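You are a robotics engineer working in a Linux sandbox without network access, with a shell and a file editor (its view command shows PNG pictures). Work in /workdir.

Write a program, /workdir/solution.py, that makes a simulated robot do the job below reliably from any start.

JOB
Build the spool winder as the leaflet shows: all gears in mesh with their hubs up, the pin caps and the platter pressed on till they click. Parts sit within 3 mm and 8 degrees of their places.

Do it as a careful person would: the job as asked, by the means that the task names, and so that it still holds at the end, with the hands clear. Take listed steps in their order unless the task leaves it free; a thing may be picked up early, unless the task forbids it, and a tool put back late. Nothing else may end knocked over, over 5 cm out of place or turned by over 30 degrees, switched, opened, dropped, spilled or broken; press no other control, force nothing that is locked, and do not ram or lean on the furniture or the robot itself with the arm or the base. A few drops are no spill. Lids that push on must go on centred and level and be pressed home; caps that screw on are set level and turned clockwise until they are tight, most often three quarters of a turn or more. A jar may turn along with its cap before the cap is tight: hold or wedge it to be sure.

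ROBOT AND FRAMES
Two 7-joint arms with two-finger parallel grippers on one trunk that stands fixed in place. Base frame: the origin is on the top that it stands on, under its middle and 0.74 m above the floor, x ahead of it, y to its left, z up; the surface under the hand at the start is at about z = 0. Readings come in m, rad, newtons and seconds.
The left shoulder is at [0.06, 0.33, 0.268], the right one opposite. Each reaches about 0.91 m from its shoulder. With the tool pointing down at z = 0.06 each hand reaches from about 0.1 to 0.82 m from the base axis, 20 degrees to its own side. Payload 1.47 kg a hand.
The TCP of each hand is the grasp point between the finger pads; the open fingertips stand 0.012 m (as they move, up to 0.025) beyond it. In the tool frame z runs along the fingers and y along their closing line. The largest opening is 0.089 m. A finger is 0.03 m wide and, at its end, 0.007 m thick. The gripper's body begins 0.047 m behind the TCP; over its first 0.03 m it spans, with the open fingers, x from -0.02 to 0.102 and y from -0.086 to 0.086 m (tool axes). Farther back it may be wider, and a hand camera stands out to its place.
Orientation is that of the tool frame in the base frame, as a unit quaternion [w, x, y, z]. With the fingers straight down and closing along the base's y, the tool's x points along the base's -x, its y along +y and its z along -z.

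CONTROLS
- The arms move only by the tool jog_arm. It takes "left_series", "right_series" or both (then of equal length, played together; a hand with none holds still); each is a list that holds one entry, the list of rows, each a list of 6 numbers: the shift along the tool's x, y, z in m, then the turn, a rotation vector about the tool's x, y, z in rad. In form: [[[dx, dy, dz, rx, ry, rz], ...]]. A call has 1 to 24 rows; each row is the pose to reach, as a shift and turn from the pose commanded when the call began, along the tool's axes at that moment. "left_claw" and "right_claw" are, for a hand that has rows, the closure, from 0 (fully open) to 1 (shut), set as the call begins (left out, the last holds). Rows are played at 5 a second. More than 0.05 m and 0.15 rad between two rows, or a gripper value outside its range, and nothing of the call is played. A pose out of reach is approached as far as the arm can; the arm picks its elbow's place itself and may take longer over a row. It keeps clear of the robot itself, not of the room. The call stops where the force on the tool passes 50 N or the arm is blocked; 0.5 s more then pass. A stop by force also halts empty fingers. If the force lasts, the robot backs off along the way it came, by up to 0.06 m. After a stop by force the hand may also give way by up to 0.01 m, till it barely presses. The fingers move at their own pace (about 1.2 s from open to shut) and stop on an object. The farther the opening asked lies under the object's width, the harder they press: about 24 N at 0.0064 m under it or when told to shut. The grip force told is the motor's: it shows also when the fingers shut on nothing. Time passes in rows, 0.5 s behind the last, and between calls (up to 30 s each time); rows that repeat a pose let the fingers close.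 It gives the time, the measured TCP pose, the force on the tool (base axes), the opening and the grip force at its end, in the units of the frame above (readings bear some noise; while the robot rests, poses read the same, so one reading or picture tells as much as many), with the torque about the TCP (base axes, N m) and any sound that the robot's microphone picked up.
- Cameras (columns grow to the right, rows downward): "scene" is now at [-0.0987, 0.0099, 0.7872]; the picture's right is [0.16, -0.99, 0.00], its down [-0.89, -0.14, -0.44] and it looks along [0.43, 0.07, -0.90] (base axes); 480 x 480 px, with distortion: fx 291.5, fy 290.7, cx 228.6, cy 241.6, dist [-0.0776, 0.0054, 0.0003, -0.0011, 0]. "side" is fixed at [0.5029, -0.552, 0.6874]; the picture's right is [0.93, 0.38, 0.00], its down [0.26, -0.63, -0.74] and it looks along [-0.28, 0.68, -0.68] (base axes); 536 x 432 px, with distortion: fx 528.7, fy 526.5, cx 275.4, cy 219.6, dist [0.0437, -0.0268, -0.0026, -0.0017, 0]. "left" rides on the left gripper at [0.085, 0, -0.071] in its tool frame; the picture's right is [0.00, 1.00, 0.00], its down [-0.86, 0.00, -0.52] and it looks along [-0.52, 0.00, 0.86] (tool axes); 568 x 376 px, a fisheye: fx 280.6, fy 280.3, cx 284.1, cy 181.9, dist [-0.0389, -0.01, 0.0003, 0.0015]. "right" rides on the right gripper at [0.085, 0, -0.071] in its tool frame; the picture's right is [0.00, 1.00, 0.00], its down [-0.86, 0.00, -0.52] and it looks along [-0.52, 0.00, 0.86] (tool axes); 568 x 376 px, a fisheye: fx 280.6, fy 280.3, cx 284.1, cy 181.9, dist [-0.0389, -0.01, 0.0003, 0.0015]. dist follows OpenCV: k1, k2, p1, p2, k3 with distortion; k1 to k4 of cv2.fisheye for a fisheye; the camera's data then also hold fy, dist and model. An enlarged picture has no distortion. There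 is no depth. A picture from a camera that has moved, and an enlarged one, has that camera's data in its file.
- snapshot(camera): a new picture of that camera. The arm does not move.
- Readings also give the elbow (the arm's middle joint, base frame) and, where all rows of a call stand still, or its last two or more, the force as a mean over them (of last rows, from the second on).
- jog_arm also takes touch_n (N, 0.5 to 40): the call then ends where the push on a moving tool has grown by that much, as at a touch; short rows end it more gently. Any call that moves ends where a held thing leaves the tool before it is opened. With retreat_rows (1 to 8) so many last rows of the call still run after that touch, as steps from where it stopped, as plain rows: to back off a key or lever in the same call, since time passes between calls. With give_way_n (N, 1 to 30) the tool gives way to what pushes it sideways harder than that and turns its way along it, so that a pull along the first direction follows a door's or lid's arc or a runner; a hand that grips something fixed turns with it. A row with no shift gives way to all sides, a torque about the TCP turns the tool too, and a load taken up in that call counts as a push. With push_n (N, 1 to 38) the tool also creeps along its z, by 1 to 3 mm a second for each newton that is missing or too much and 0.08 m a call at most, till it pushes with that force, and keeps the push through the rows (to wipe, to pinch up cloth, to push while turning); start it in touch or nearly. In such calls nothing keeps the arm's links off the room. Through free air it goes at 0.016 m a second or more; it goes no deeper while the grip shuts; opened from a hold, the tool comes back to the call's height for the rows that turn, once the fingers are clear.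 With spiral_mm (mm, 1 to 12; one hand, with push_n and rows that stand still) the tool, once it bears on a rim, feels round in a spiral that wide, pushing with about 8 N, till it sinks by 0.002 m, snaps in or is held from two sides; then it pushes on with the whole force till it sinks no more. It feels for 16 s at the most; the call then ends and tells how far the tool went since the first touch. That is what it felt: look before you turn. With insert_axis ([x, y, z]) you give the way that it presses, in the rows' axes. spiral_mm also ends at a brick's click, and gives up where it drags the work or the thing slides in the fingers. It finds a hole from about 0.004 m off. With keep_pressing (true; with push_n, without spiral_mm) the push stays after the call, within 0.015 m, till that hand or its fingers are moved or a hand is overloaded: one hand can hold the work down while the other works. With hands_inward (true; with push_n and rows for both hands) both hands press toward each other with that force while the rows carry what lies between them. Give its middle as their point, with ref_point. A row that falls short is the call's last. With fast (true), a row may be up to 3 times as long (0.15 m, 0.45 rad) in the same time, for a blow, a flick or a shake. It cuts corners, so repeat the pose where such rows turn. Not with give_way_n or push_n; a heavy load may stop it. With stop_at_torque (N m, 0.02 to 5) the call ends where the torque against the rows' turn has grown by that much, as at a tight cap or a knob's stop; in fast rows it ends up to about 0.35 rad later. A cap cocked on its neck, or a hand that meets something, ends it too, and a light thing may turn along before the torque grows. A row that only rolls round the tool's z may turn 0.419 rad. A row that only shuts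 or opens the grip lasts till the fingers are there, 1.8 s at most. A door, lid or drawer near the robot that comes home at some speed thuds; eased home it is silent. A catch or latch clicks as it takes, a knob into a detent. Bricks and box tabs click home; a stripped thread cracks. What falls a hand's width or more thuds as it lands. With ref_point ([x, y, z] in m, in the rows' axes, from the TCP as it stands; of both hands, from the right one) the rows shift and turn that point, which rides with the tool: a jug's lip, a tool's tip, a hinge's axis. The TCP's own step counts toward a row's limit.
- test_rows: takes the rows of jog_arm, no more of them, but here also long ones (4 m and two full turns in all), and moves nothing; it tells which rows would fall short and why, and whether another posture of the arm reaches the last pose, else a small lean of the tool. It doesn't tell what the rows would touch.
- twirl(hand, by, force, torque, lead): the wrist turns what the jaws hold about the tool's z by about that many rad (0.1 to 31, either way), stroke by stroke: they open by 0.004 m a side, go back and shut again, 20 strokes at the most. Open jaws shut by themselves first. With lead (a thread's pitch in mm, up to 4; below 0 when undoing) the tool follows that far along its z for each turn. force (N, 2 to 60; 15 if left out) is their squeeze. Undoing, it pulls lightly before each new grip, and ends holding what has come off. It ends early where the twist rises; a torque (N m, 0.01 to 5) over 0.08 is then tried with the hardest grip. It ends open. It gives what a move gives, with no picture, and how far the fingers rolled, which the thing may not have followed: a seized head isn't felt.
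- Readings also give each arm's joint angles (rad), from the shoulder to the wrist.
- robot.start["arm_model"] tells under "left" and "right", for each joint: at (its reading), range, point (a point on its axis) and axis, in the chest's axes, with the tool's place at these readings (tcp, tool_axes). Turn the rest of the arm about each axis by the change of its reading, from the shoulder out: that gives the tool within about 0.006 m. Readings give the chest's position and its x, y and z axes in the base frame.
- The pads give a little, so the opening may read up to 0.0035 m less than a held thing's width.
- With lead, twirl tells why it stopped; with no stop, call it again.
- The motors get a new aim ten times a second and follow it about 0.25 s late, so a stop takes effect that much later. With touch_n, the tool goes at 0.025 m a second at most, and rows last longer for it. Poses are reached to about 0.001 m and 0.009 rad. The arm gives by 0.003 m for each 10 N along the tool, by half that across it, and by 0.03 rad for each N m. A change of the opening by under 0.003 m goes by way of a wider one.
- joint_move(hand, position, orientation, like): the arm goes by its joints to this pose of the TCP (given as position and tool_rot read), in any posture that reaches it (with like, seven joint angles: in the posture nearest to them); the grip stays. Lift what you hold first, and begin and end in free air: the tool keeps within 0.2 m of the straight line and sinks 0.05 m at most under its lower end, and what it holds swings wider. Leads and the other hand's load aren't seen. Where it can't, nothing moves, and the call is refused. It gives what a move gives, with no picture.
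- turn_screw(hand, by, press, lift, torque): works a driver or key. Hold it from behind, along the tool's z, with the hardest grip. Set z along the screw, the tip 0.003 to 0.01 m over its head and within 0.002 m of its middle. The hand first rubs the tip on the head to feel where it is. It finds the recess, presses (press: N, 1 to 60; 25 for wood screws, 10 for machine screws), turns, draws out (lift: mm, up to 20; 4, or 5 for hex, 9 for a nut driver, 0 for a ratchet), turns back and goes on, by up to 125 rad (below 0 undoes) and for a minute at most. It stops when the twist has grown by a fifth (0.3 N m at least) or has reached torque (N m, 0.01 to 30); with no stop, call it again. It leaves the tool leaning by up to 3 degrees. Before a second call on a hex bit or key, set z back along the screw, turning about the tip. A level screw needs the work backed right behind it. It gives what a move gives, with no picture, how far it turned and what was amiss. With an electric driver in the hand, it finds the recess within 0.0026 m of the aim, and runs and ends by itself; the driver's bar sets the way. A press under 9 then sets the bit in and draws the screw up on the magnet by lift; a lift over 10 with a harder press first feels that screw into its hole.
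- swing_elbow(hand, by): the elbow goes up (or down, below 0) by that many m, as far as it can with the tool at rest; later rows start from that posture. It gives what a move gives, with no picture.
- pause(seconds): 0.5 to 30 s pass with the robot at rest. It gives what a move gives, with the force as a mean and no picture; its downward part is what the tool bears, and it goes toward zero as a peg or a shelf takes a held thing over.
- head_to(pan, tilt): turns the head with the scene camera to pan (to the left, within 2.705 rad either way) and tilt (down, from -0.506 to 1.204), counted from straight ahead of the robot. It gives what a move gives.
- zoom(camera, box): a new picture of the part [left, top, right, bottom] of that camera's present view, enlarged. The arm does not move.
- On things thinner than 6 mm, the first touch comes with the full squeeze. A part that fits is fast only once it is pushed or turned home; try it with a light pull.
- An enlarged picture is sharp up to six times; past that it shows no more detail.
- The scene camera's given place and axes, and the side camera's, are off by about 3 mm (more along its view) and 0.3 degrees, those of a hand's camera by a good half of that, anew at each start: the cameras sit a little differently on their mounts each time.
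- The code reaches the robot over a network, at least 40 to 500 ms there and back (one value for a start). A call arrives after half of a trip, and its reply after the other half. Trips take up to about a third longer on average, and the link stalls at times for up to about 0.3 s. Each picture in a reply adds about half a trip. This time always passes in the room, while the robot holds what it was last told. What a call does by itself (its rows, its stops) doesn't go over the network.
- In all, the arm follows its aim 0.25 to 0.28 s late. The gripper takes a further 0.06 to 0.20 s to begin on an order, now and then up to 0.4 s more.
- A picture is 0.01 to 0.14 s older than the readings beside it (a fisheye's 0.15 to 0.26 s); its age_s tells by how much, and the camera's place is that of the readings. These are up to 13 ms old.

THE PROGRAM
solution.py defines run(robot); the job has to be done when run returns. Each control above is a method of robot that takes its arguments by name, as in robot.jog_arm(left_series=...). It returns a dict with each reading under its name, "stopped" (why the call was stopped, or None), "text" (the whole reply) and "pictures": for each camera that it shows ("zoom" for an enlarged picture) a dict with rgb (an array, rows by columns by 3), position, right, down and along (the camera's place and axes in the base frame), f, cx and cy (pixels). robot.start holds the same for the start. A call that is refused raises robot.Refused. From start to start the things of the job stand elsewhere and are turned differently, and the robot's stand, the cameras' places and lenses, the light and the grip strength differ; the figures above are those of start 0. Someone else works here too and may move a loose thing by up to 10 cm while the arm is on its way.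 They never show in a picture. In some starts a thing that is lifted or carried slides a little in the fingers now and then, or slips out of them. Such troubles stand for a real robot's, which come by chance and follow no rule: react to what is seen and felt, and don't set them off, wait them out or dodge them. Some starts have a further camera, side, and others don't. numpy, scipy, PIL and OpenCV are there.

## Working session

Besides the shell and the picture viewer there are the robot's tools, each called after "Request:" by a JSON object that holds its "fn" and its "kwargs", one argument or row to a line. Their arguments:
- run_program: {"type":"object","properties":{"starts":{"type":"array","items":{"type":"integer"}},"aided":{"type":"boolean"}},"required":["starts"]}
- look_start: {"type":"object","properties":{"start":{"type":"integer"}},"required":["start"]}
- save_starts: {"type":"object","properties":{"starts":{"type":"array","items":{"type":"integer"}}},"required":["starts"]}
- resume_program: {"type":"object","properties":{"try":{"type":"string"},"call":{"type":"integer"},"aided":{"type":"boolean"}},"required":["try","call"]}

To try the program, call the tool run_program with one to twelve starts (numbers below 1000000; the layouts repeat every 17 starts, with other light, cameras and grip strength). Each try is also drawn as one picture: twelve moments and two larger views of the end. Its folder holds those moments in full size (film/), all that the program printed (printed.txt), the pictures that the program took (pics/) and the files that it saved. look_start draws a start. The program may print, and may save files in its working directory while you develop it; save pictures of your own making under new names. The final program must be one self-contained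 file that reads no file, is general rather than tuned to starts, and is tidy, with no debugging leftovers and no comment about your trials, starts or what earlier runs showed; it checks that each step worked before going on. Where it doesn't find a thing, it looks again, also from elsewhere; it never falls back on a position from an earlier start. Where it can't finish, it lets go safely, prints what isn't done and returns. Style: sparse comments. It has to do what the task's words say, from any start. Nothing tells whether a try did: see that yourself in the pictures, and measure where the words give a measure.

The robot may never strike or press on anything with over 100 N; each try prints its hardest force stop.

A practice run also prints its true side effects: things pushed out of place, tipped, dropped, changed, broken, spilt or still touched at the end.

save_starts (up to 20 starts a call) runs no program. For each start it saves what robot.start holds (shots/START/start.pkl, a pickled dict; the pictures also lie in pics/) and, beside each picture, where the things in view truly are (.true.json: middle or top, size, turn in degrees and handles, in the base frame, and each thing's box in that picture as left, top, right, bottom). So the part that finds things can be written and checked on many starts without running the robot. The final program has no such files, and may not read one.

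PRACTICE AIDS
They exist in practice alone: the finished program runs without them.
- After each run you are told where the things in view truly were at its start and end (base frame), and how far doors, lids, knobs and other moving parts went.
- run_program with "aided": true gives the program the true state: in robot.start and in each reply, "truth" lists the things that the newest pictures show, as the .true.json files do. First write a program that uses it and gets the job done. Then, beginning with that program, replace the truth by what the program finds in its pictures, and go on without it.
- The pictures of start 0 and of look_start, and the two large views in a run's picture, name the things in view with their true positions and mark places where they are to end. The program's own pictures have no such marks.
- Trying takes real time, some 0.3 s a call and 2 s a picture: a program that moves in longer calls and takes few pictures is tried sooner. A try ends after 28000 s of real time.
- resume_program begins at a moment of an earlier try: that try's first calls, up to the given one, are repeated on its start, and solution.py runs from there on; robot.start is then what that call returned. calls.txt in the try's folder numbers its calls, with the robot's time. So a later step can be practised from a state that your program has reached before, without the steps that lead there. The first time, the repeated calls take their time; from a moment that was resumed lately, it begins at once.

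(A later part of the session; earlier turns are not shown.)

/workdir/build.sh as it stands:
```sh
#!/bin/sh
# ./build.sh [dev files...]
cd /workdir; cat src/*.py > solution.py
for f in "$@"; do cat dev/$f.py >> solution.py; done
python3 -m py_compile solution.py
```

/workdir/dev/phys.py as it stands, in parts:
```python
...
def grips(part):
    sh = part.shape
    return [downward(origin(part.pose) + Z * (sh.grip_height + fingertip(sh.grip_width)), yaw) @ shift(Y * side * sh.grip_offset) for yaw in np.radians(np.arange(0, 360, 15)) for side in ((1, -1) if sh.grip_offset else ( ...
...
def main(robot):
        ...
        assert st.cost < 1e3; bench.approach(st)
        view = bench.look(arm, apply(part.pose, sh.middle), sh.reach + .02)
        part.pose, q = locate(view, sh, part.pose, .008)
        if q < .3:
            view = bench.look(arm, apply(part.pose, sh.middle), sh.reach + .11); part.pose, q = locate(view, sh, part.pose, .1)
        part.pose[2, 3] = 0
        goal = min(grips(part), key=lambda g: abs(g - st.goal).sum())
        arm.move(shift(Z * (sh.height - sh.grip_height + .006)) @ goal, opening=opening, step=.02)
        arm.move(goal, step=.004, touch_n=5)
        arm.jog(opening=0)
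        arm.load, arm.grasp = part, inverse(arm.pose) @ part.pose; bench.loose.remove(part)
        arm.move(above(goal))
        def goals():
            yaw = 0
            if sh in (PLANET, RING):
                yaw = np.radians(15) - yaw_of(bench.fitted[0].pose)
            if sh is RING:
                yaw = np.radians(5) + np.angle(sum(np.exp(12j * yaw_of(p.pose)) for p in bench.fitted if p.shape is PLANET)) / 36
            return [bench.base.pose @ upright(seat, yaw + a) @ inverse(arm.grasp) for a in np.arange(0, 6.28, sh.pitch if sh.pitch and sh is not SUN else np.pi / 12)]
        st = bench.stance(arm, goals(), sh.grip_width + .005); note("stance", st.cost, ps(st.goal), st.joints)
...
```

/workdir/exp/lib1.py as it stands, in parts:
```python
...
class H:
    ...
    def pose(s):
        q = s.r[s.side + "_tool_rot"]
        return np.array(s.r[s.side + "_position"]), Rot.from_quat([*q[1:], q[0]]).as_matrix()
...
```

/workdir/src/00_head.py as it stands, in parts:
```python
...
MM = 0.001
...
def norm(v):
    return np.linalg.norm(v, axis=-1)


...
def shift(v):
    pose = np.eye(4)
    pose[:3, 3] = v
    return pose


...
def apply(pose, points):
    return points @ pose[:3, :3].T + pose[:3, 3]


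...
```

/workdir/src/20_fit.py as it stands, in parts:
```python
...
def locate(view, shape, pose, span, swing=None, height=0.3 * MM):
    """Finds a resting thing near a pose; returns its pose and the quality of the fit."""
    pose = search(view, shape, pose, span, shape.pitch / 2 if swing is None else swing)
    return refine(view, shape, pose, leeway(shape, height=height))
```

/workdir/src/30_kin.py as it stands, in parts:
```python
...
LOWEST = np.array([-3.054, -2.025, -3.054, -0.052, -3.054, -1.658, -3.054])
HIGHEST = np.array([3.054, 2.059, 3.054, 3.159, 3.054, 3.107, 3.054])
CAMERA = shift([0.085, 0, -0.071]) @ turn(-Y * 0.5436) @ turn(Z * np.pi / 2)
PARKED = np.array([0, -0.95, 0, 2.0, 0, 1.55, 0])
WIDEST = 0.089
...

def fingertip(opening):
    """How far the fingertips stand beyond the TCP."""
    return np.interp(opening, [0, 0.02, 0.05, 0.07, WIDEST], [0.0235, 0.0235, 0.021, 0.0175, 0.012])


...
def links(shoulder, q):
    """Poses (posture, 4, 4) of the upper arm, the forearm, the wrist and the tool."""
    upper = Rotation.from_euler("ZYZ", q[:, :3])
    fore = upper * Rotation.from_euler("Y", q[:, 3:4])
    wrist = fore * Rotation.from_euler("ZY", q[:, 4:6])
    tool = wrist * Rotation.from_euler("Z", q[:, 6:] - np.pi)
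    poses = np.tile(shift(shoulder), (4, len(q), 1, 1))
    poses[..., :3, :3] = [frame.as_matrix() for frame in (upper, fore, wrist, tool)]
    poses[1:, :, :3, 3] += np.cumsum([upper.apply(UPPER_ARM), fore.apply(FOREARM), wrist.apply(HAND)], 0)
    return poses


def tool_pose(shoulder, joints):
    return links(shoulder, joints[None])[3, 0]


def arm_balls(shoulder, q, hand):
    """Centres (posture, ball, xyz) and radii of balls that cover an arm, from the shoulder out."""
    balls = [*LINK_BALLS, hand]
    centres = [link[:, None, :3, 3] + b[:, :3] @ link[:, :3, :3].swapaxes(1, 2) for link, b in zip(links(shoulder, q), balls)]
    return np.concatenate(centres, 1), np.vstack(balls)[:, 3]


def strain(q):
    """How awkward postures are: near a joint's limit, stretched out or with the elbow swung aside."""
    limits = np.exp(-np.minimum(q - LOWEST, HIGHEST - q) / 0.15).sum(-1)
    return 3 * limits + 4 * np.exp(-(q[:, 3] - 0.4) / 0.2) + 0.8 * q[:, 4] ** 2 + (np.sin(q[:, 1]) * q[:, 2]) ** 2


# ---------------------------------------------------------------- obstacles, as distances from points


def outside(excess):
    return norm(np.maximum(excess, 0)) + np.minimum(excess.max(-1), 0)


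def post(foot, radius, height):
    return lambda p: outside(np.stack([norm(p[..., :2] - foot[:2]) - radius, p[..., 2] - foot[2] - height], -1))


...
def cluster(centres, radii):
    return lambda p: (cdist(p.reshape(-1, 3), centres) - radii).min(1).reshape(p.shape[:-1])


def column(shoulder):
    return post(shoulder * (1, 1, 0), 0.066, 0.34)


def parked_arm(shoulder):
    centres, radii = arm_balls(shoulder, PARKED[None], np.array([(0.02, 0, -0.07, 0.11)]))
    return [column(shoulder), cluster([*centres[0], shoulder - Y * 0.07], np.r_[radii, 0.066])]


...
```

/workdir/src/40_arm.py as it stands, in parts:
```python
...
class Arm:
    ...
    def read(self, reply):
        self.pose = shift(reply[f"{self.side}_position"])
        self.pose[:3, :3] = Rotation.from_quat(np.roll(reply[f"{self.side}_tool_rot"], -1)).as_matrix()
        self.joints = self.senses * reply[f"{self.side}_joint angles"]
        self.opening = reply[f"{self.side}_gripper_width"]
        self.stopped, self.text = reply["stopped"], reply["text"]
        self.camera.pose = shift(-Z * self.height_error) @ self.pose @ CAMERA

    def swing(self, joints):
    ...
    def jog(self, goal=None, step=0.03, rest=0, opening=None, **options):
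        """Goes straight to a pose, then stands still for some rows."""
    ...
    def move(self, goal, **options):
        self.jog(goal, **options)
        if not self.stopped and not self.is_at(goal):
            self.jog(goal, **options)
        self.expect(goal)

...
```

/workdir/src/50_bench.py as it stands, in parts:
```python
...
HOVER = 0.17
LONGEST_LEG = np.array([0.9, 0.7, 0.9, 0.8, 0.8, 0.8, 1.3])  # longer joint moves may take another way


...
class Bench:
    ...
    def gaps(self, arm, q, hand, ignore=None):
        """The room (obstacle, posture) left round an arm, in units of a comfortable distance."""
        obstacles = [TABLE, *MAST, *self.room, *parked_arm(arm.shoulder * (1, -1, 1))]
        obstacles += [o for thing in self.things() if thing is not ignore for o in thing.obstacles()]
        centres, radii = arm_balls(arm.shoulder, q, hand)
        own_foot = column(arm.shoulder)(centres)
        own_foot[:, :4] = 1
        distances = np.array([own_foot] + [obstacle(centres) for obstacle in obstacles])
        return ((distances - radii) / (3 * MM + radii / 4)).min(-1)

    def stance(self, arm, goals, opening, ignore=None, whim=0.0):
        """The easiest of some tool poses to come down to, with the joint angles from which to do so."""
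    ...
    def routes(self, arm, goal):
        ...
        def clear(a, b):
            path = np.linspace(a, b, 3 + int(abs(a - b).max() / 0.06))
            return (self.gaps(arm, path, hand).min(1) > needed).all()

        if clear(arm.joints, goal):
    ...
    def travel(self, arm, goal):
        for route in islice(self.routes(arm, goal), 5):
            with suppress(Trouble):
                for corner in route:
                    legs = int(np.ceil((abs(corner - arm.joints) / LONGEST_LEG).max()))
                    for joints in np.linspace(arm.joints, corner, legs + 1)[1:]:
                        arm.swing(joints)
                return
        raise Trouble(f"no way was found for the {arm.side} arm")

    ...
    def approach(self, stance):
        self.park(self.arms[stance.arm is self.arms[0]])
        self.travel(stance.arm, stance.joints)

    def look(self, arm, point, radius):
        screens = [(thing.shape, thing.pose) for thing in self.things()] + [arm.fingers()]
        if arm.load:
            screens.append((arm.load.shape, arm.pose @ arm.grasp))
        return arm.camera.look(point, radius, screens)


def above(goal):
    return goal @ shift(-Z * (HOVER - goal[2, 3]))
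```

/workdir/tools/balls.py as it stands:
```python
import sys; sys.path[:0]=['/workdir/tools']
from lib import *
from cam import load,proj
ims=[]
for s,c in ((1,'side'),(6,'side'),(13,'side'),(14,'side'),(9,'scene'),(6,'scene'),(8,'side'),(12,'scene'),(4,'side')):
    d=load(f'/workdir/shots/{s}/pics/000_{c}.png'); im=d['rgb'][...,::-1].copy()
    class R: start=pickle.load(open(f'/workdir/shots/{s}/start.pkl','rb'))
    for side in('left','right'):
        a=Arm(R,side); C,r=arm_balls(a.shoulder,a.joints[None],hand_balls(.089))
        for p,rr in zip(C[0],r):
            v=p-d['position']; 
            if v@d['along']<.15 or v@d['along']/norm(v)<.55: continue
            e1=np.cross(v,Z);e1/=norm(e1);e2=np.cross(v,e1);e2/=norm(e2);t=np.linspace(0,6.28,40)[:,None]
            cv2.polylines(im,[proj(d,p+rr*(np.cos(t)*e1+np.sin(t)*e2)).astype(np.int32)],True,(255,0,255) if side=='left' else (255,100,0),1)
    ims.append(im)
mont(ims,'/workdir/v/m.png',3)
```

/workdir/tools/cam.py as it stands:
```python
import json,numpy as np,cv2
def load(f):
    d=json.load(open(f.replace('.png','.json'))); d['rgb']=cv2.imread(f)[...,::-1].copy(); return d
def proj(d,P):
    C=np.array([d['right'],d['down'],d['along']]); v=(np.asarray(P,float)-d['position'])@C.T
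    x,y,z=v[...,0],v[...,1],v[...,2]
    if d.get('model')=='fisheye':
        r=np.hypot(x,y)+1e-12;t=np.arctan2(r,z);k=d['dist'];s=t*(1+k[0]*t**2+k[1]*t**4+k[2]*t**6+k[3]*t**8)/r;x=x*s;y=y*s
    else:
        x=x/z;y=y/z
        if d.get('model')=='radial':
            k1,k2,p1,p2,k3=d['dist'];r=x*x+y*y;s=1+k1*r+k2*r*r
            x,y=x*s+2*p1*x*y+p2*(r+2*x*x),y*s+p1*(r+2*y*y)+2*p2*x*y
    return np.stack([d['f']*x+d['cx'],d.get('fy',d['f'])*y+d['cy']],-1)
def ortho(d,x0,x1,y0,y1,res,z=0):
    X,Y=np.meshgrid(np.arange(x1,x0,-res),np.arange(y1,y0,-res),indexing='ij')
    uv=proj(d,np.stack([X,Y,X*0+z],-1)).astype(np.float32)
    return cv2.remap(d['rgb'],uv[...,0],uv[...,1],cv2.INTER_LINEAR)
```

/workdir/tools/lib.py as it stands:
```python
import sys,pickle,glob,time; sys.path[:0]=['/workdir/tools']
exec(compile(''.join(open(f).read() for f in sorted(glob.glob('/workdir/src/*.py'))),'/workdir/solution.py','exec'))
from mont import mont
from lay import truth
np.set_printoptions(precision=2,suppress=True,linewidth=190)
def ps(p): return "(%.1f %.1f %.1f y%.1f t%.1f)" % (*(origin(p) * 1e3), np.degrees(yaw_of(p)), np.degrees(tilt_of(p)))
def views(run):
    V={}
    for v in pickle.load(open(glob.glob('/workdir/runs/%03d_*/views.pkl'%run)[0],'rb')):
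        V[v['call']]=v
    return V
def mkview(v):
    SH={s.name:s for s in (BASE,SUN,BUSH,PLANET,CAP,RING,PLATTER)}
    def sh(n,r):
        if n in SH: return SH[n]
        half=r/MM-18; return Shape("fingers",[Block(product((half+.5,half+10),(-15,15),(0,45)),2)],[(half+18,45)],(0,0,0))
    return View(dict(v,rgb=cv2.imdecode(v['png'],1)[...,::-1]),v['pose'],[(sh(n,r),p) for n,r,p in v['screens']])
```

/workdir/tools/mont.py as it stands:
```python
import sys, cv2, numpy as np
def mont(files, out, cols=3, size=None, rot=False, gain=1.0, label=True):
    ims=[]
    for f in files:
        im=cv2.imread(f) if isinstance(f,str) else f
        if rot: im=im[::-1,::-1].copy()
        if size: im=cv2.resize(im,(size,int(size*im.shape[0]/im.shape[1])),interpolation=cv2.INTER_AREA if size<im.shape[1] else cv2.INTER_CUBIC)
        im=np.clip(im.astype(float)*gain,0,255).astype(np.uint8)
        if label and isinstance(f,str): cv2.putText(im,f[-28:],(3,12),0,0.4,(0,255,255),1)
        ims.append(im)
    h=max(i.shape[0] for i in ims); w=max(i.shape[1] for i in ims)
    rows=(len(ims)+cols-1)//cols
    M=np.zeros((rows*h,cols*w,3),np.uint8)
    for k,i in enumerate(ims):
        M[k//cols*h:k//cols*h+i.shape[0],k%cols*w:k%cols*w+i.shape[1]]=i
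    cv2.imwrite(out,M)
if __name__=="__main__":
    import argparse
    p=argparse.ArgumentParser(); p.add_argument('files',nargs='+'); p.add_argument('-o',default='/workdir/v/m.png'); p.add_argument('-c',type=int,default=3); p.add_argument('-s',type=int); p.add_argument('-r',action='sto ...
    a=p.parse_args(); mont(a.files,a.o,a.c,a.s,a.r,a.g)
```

```bash
cd /workdir && ls; ls runs shots shots/0 shots/0/pics; cat shots/9/pics/*scene.true.json | head -c 2500
```

```text
__pycache__
build.sh
dev
exp
pics
runs
shots
solution.py
src
start0
tools
v
runs:
002_start0
003_start3
004_start11
005_start11
006_start11
007_start9
008_start9
009_start9
010_start9
011_start9
012_start9

shots:
0
1
10
11
12
13
14
15
16
2
3
4
5
6
7
8
9

shots/0:
pics
start.pkl

shots/0/pics:
000_left.json
000_left.png
000_left.true.json
000_right.json
000_right.png
000_right.true.json
000_scene.json
000_scene.png
000_scene.true.json
000_side.json
000_side.png
000_side.true.json
{"time_s": 0.0, "things": [{"name": "winder base", "centre": [0.351, 0.144, 0.041], "size": [0.132, 0.142, 0.081], "yaw": -100.0, "tilt": 0, "foot_top_z": [0.0, 0.081], "box": [201, 205, 253, 256]}, {"name": "sun gear", "centre": [0.329, 0.286, 0.01], "size": [0.034, 0.034, 0.019], "yaw": 77.0, "tilt": 0, "foot_top_z": [0.0, 0.019], "box": [182, 226, 192, 236]}, {"name": "bronze bush", "centre": [0.504, 0.136, 0.01], "size": [0.012, 0.011, 0.02], "yaw": 106.0, "tilt": 0, "foot_top_z": [0.0, 0.02]}, {"name": "planet gear", "centre": [0.347, -0.103, 0.01], "size": [0.034, 0.034, 0.019], "yaw": -34.0, "tilt": 0, "foot_top_z": [0.0, 0.019], "box": [291, 249, 302, 258]}, {"name": "bronze bush", "centre": [0.311, 0.006, 0.01], "size": [0.012, 0.011, 0.02], "yaw": 67.0, "tilt": 0, "foot_top_z": [0.0, 0.02]}, {"name": "planet gear",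 "centre": [0.143, 0.201, 0.01], "size": [0.034, 0.034, 0.019], "yaw": 45.0, "tilt": 0, "foot_top_z": [0.0, 0.019], "box": [186, 280, 197, 290]}, {"name": "bronze bush", "centre": [0.428, -0.105, 0.01], "size": [0.012, 0.011, 0.02], "yaw": 71.0, "tilt": 0, "foot_top_z": [0.0, 0.02]}, {"name": "planet gear", "centre": [0.27, -0.135, 0.01], "size": [0.034, 0.034, 0.019], "yaw": 18.0, "tilt": 0, "foot_top_z": [0.0, 0.019], "box": [297, 271, 308, 281]}, {"name": "ring gear", "centre": [0.21, 0.382, 0.017], "size": [0.108, 0.106, 0.034], "yaw": -68.0, "tilt": 0, "foot_top_z": [0.0, 0.034]}, {"name": "pin cap", "centre": [0.232, 0.043, 0.006], "size": [0.018, 0.018, 0.012], "yaw": 99.0, "tilt": 0, "foot_top_z": [0.0, 0.012], "box": [244, 269, 250, 276]}, {"name": "pin cap", "centre": [0.255, -0.043, 0.006], "size": [0.018, 0.018, 0.012], "yaw": -173.0, "tilt": 0, "foot_top_z": [0.0, 0.012], "box": [271, 270, 277, 276]}, {"name": "pin cap", "centre": [0.169, 0.116, 0.006], "size": [0.018, 0.018, 0.012], "yaw": 84.0, "tilt": 0, "foot_top_z": [0.0, 0.012], "box": [216, 281, 223, 288]}, {"name": "spool platter", "centre": [0.384, 0.41, 0.024], "size": [0.122, 0.122, 0.048], "yaw": 149.0, "tilt": 0, "foot_top_z": [0.0, 0.048], "box": [143, 197, 177, 225]}, {"name": "spool winder leaflet", "centre": [0.646, 0.161, 0.133], "size": [0.42, 0.193, 0.265], "yaw": -91.0, "tilt": 0, "foot_top_z": [0.0, 0.265], "box": [186, 97, 304, 204]}, {"name": "radio module", "centre": [0.403, -0.282, 0.019], "size": [0.024, 0.022, 0.038], "yaw": -96.0, "tilt": 0, "foot_top_z": [0.0, 0.038], "box": [347, 247, 355, 256]}]}
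```

```bash
cd /workdir && python3 tools/mont.py start0/pics/000_scene.png start0/pics/000_side.png start0/pics/000_left.png start0/pics/000_right.png -c 2 -s 800 && python3 tools/lay.py
```

```text
(no output)
```

View /workdir/v/m.png

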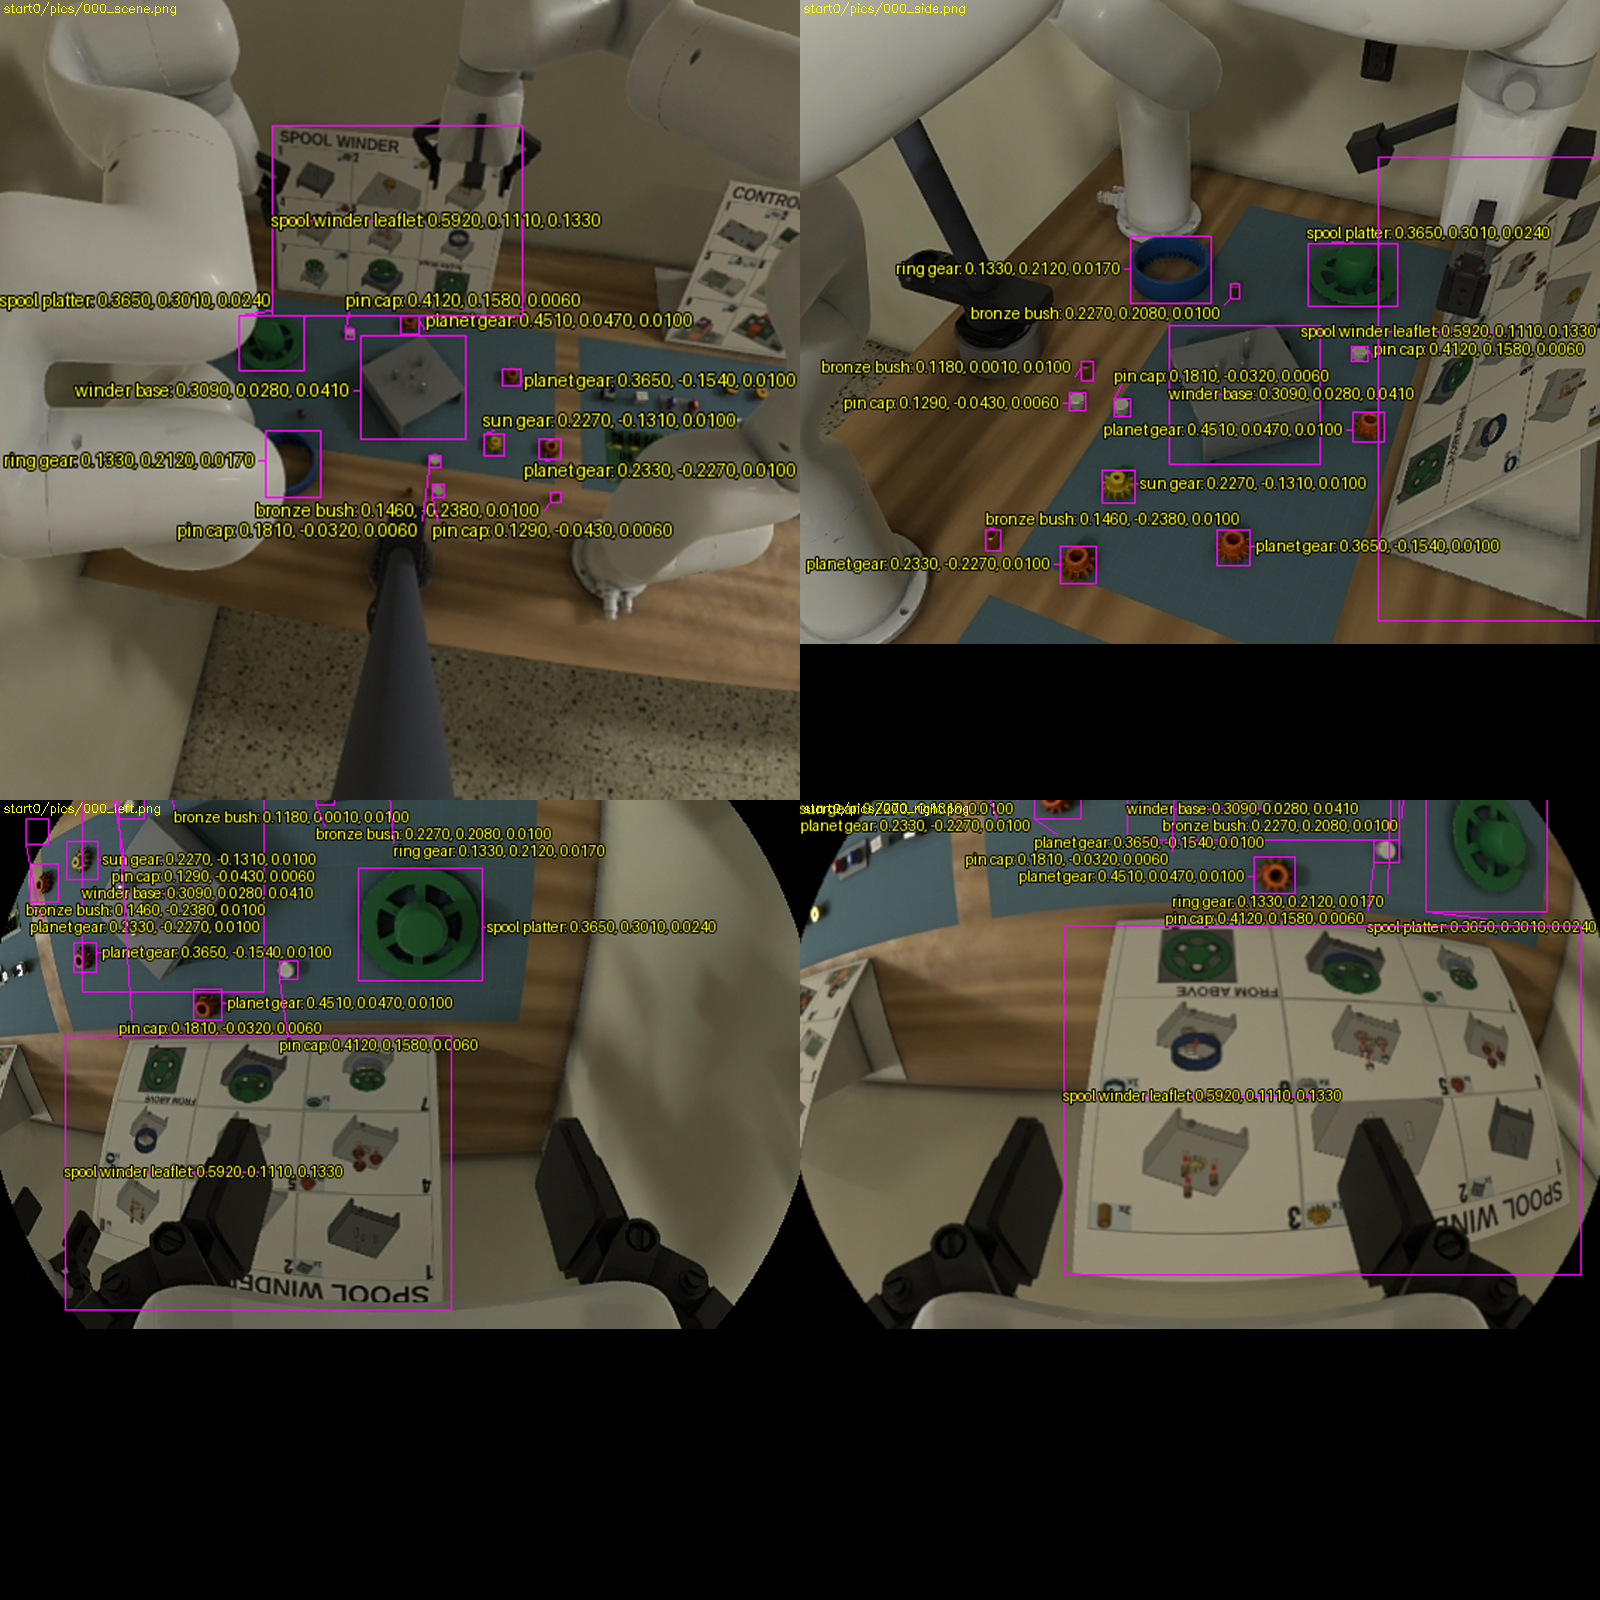

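View /workdir/v/a.png

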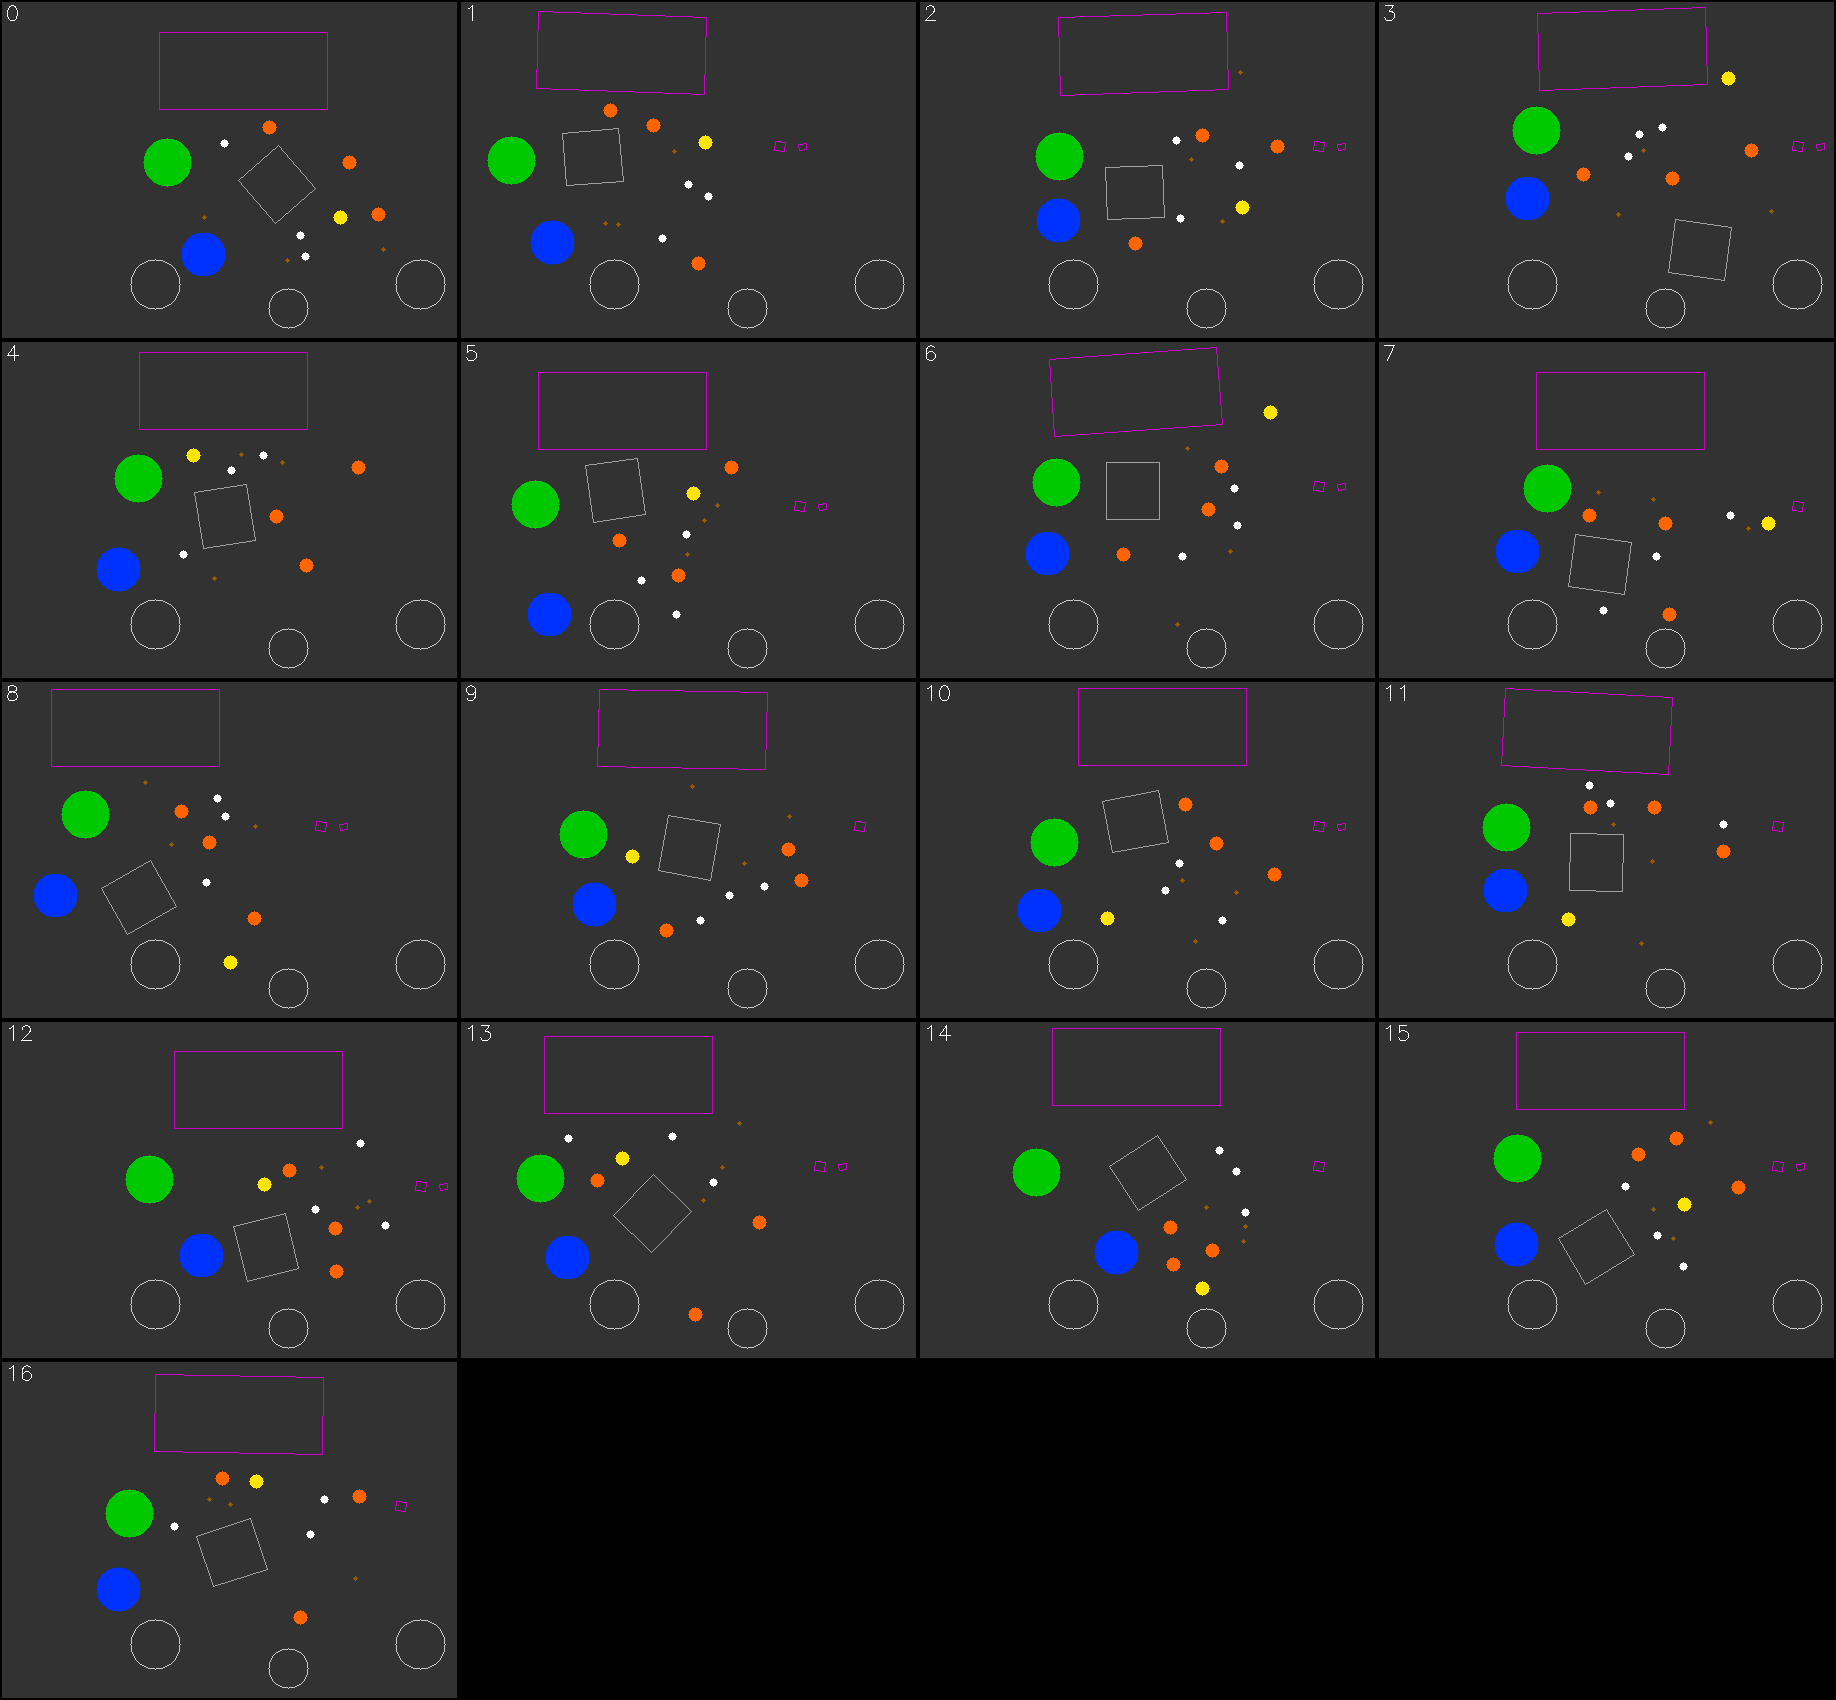

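```bash
cd /workdir && python3 - <<'E'
import re
s=open('src/30_kin.py').read()
a=s.index('PARKED ='); b=s.index('def fingertip')
s=s[:a]+'''PARKED = np.array([0, -0.7, 0, 1.7, 0, 1.6, 0])
WIDEST = 0.089
LINK_BALLS = [MM * np.array([(0, -70, 0, 66)]),
              MM * np.array([(0, -55, 70, 62), (0, 0, 110, 62), (10, 0, 200, 62), (52, 0, 293, 62)]),
              MM * np.array([(0, 68, 0, 60), (-55, 55, 45, 56), (-77, 0, 100, 58), (-77, 0, 180, 52),
                             (-77, 0, 260, 58), (-77, 0, 342, 68)]),
              MM * np.array([(-76, 0, -10, 55), (-76, 0, 60, 52)])]


'''+s[b:]
s=s.replace('''    """Poses (posture, 4, 4) of the upper arm, the forearm, the wrist and the tool."""
    upper = Rotation.from_euler("ZYZ", q[:, :3])
''','''    """Poses (posture, 4, 4) of the turret, the upper arm, the forearm, the wrist and the tool."""
    turret = Rotation.from_euler("Z", q[:, :1])
    upper = turret * Rotation.from_euler("YZ", q[:, 1:3])
''').replace('(4, len(q), 1, 1)','(5, len(q), 1, 1)').replace('(upper, fore, wrist, tool)]','(turret, upper, fore, wrist, tool)]').replace('poses[1:, :, :3, 3]','poses[2:, :, :3, 3]').replace('joints[None])[3, 0]','joints[None])[-1, 0]')
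open('src/30_kin.py','w').write(s)
E
python3 tools/balls.py
```

```text
(no output)
```

View /workdir/v/m.png

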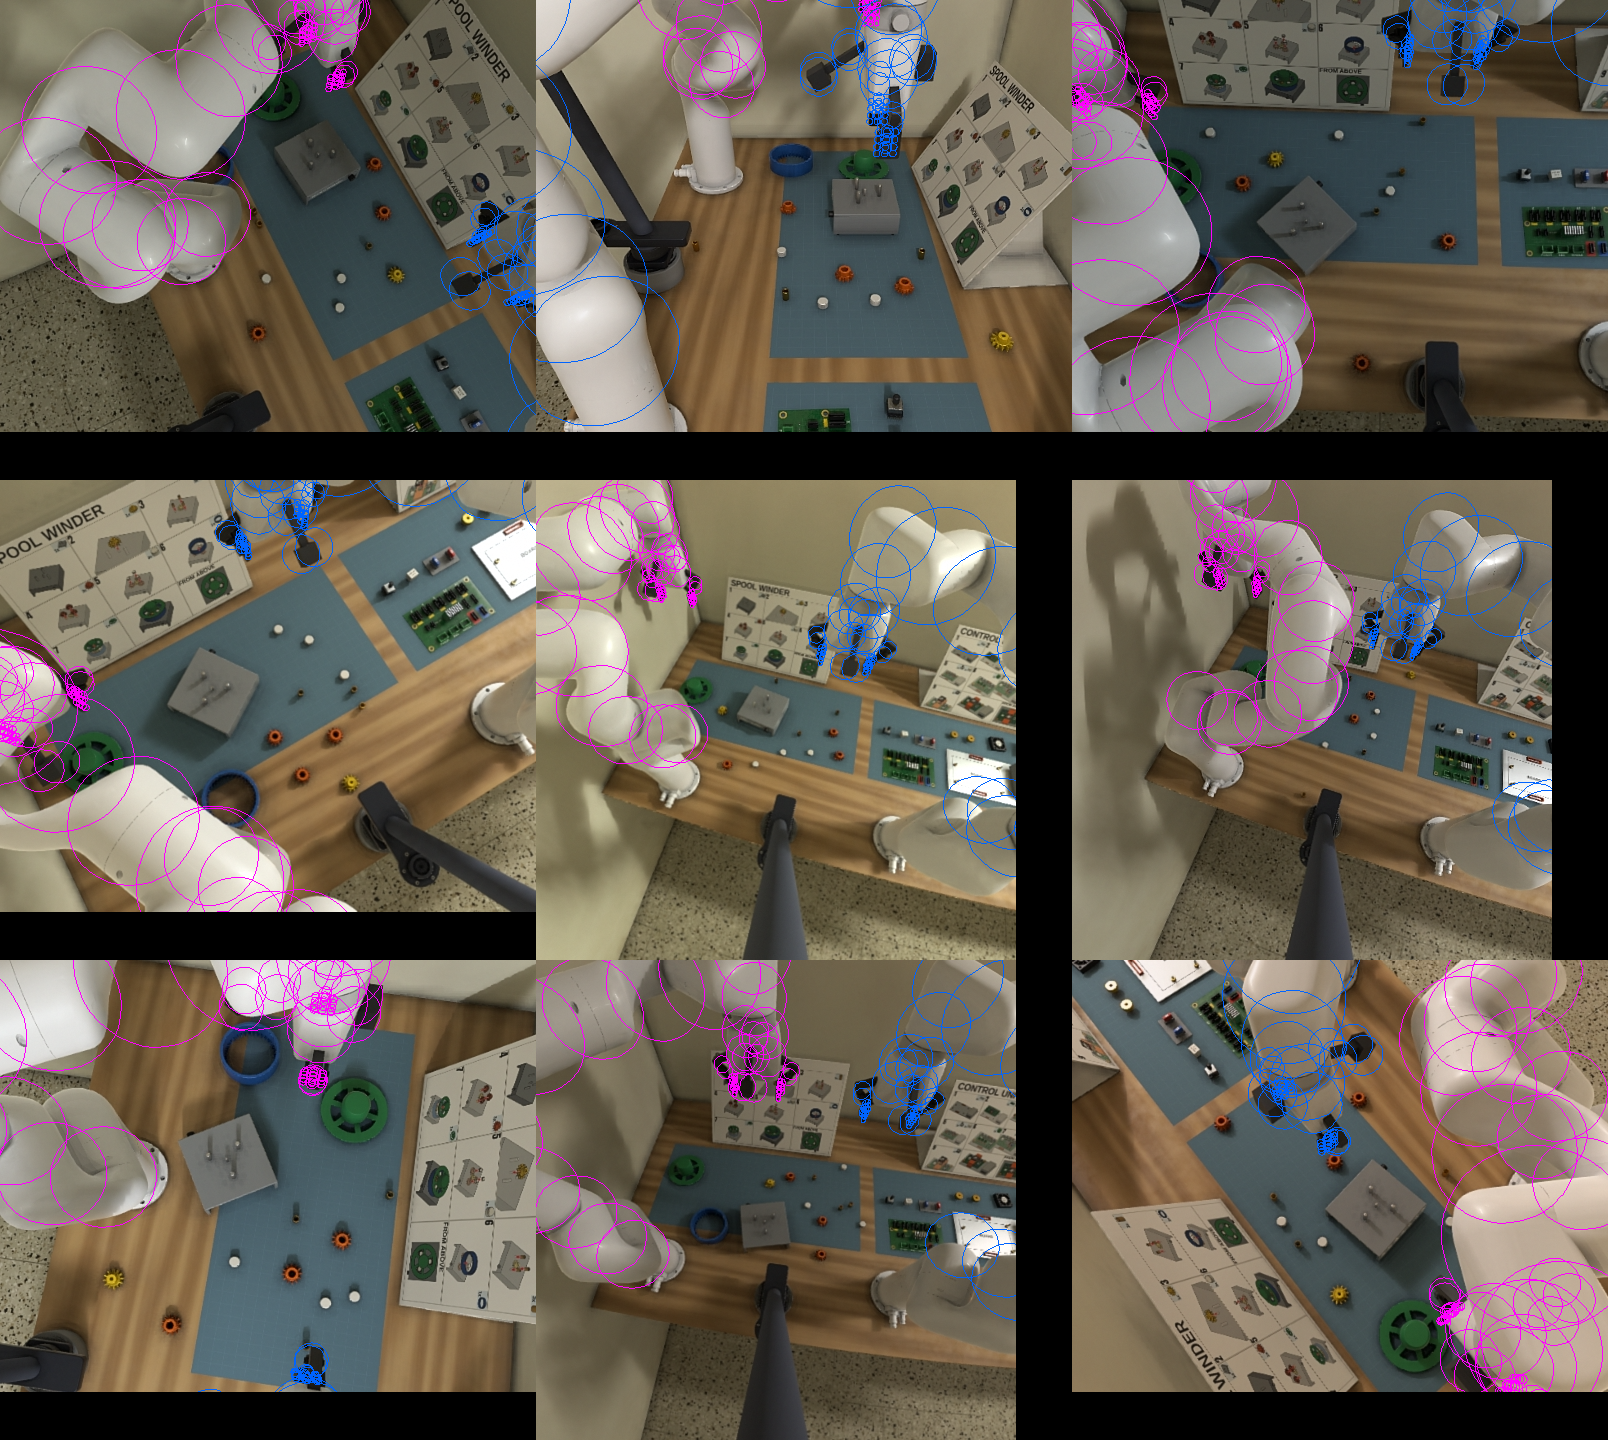

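```bash
cd /workdir && python3 - <<'E'
s=open('src/30_kin.py').read()
s=s.replace('(52, 0, 293, 62)','(52, 0, 293, 66)').replace('(-76, 0, -10, 55)','(-76, 0, -10, 57)')
a=s.index('def strain'); b=s.index('# ---------------------------------------------------------------- obstacles')
s=s[:a]+'''def strain(q):
    """How awkward postures are: near a joint's limit, stretched out, or with wrist or elbow swung aside."""
    limits = np.exp(-np.minimum(q - LOWEST, HIGHEST - q) / 0.15).sum(-1)
    aside = np.sin(q[:, 4]) ** 2 + 0.5 * abs(q[:, 4]) + (np.sin(q[:, 1]) * q[:, 2]) ** 2
    return 3 * limits + 4 * np.exp(-(q[:, 3] - 0.4) / 0.2) + aside


def is_direct(points):
    """Whether a path of the tool is one that joint_move takes as it is, without a detour of its own."""
    chord = points[-1] - points[0]
    share = np.clip((points - points[0]) @ chord / (chord @ chord + 1e-9), 0, 1)
    stray = norm(points - points[0] - np.outer(share, chord)).max()
    return stray < 0.16 and points[:, 2].min() > points[[0, -1], 2].min() - 0.03


'''+s[b:]
a=s.index('def parked_arm'); b=s.index('MAST =')
s=s[:a]+'''def resting_arm(shoulder, joints):
    centres, radii = arm_balls(shoulder, joints[None], np.array([(0.02, 0, -0.07, 0.11)]))
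    return [column(shoulder), cluster(centres[0], radii)]


def own_gaps(shoulder, centres, radii):
    """Distances of an arm's balls from its own column and upper arm."""
    inner = len(LINK_BALLS[0]) + len(LINK_BALLS[1]) - 1
    apart = (norm(centres[:, :, None] - centres[:, None, :inner]) - radii[:inner]).min(-1)
    distances = np.minimum(column(shoulder)(centres), apart + 0.01)
    distances[:, :inner + 5] = 1
    return distances


'''+s[b:]
open('src/30_kin.py','w').write(s)
s=open('src/50_bench.py').read()
s=s.replace('''LONGEST_LEG = np.array([0.9, 0.7, 0.9, 0.8, 0.8, 0.8, 1.3])  # longer joint moves may take another way
''','''ELBOW_BACK = -0.12
''')
s=s.replace('''*parked_arm(arm.shoulder * (1, -1, 1))]''','''*resting_arm(arm.shoulder * (1, -1, 1), PARKED)]''')
s=s.replace('''        own_foot = column(arm.shoulder)(centres)
        own_foot[:, :4] = 1
        distances = np.array([own_foot] +''','''        distances = np.array([own_gaps(arm.shoulder, centres, radii)] +''')
s=s.replace('''            return (self.gaps(arm, path, hand).min(1) > needed).all()
''','''            elbow, _, tool = links(arm.shoulder, path)[2:, :, :3, 3]
            return elbow[-1, 0] > ELBOW_BACK and is_direct(tool) and (self.gaps(arm, path, hand).min(1) > needed).all()
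''')
s=s.replace('''                for corner in route:
                    legs = int(np.ceil((abs(corner - arm.joints) / LONGEST_LEG).max()))
                    for joints in np.linspace(arm.joints, corner, legs + 1)[1:]:
                        arm.swing(joints)
''','''                for joints in route:
                    arm.swing(joints)
''')
open('src/50_bench.py','w').write(s)
s=open('dev/phys.py').read()
s=s.replace('''        arm.jog(opening=0)
''','''        arm.jog(opening=0)
        assert arm.opening > sh.grip_width - .004, "empty"
''').replace('''        arm.move(goal, step=.004, touch_n=5)
''','''        view = bench.look(arm, apply(part.pose, sh.middle), sh.reach + .01)
        p, q = locate(view, sh, part.pose, .004)
        if q < .2:
            arm.move(above(goal)); view = bench.look(arm, apply(part.pose, sh.middle), sh.reach + .11); part.pose, q = locate(view, sh, part.pose, .1); part.pose[2, 3] = 0
            st = min((bench.stance(a, grips(part), opening, part) for a in bench.arms), key=lambda s: s.cost); arm = st.arm; bench.approach(st)
            view = bench.look(arm, apply(part.pose, sh.middle), sh.reach + .02); part.pose, q = locate(view, sh, part.pose, .008); part.pose[2, 3] = 0
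            goal = min(grips(part), key=lambda g: abs(g - st.goal).sum())
            arm.move(shift(Z * (sh.height - sh.grip_height + .006)) @ goal, opening=opening, step=.02)
        arm.move(goal, step=.004, touch_n=5)
''')
open('dev/phys.py','w').write(s)
E
./build.sh log phys
```

```text
(no output)
```

Request:
{"fn": "run_program", "kwargs": {
  "starts": [9],
  "aided": true
}}

```text
start 9: the program ran to its end; ended at 167 s after 95 calls; force stops 0; side effects: sw planet is still touched; picture: runs/013_start9/film.png
truly, at the start (base frame, m): winder base middle [0.351, 0.144, 0.041], turned -100.0 degrees; sun gear middle [0.329, 0.286, 0.01], turned 77.0 degrees; bronze bush middle [0.504, 0.136, 0.01], turned 106.0 degrees; planet gear middle [0.347, -0.103, 0.01], turned -34.0 degrees; bronze bush middle [0.311, 0.006, 0.01], turned 67.0 degrees; planet gear middle [0.143, 0.201, 0.01], turned 45.0 degrees; bronze bush middle [0.428, -0.105, 0.01], turned 71.0 degrees; planet gear middle [0.27, -0.135, 0.01], turned 18.0 degrees; ring gear middle [0.21, 0.382, 0.017], turned -68.0 degrees; pin cap middle [0.232, 0.043, 0.006], turned 99.0 degrees; pin cap middle [0.255, -0.043, 0.006], turned -173.0 degrees; pin cap middle [0.169, 0.116, 0.006], turned 84.0 degrees; spool platter middle [0.384, 0.41, 0.024], turned 149.0 degrees; spool winder leaflet middle [0.646, 0.161, 0.133], turned -91.0 degrees; radio module middle [0.403, -0.282, 0.019], turned -96.0 degrees
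truly, at the end (base frame, m): winder base middle [0.351, 0.144, 0.041], turned -100.0 degrees; sun gear middle [0.357, 0.143, 0.064], turned -23.0 degrees; bronze bush middle [0.337, 0.12, 0.064], turned -143.0 degrees; planet gear middle [0.338, 0.12, 0.064], turned 108.0 degrees; bronze bush middle [0.386, 0.138, 0.064], turned 20.0 degrees; planet gear middle [0.384, 0.067, 0.233], turned 16.0 degrees; bronze bush middle [0.346, 0.172, 0.064], turned 37.0 degrees; planet gear middle [0.27, -0.135, 0.01], turned 18.0 degrees; ring gear middle [0.21, 0.382, 0.017], turned -68.0 degrees; pin cap middle [0.232, 0.043, 0.006], turned 99.0 degrees; pin cap middle [0.255, -0.043, 0.006], turned -173.0 degrees; pin cap middle [0.169, 0.116, 0.006], turned 84.0 degrees; spool platter middle [0.384, 0.41, 0.024], turned 149.0 degrees; spool winder leaflet middle [0.646, 0.161, 0.133], turned -91.0 degrees; radio module middle [0.403, -0.282, 0.019], turned -96.0 degrees
Traceback (most recent call last):
  File "solution.py", line 772, in run
    try: (globals().get("main") or _run)(Spy(robot))
         ~~~~~~~~~~~~~~~~~~~~~~~~~~~~~~~^^^^^^^^^^^^
  File "solution.py", line 850, in main
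    assert st.cost < 1e3; bench.approach(st)
                          ~~~~~~~~~~~~~~^^^^
  File "solution.py", line 717, in approach
    self.travel(stance.arm, stance.joints)
    ~~~~~~~~~~~^^^^^^^^^^^^^^^^^^^^^^^^^^^
  File "solution.py", line 709, in travel
    raise Trouble(f"no way was found for the {arm.side} arm")
<run_path>.Trouble: no way was found for the left arm
calls 95 time 164.9 cpu 13
```

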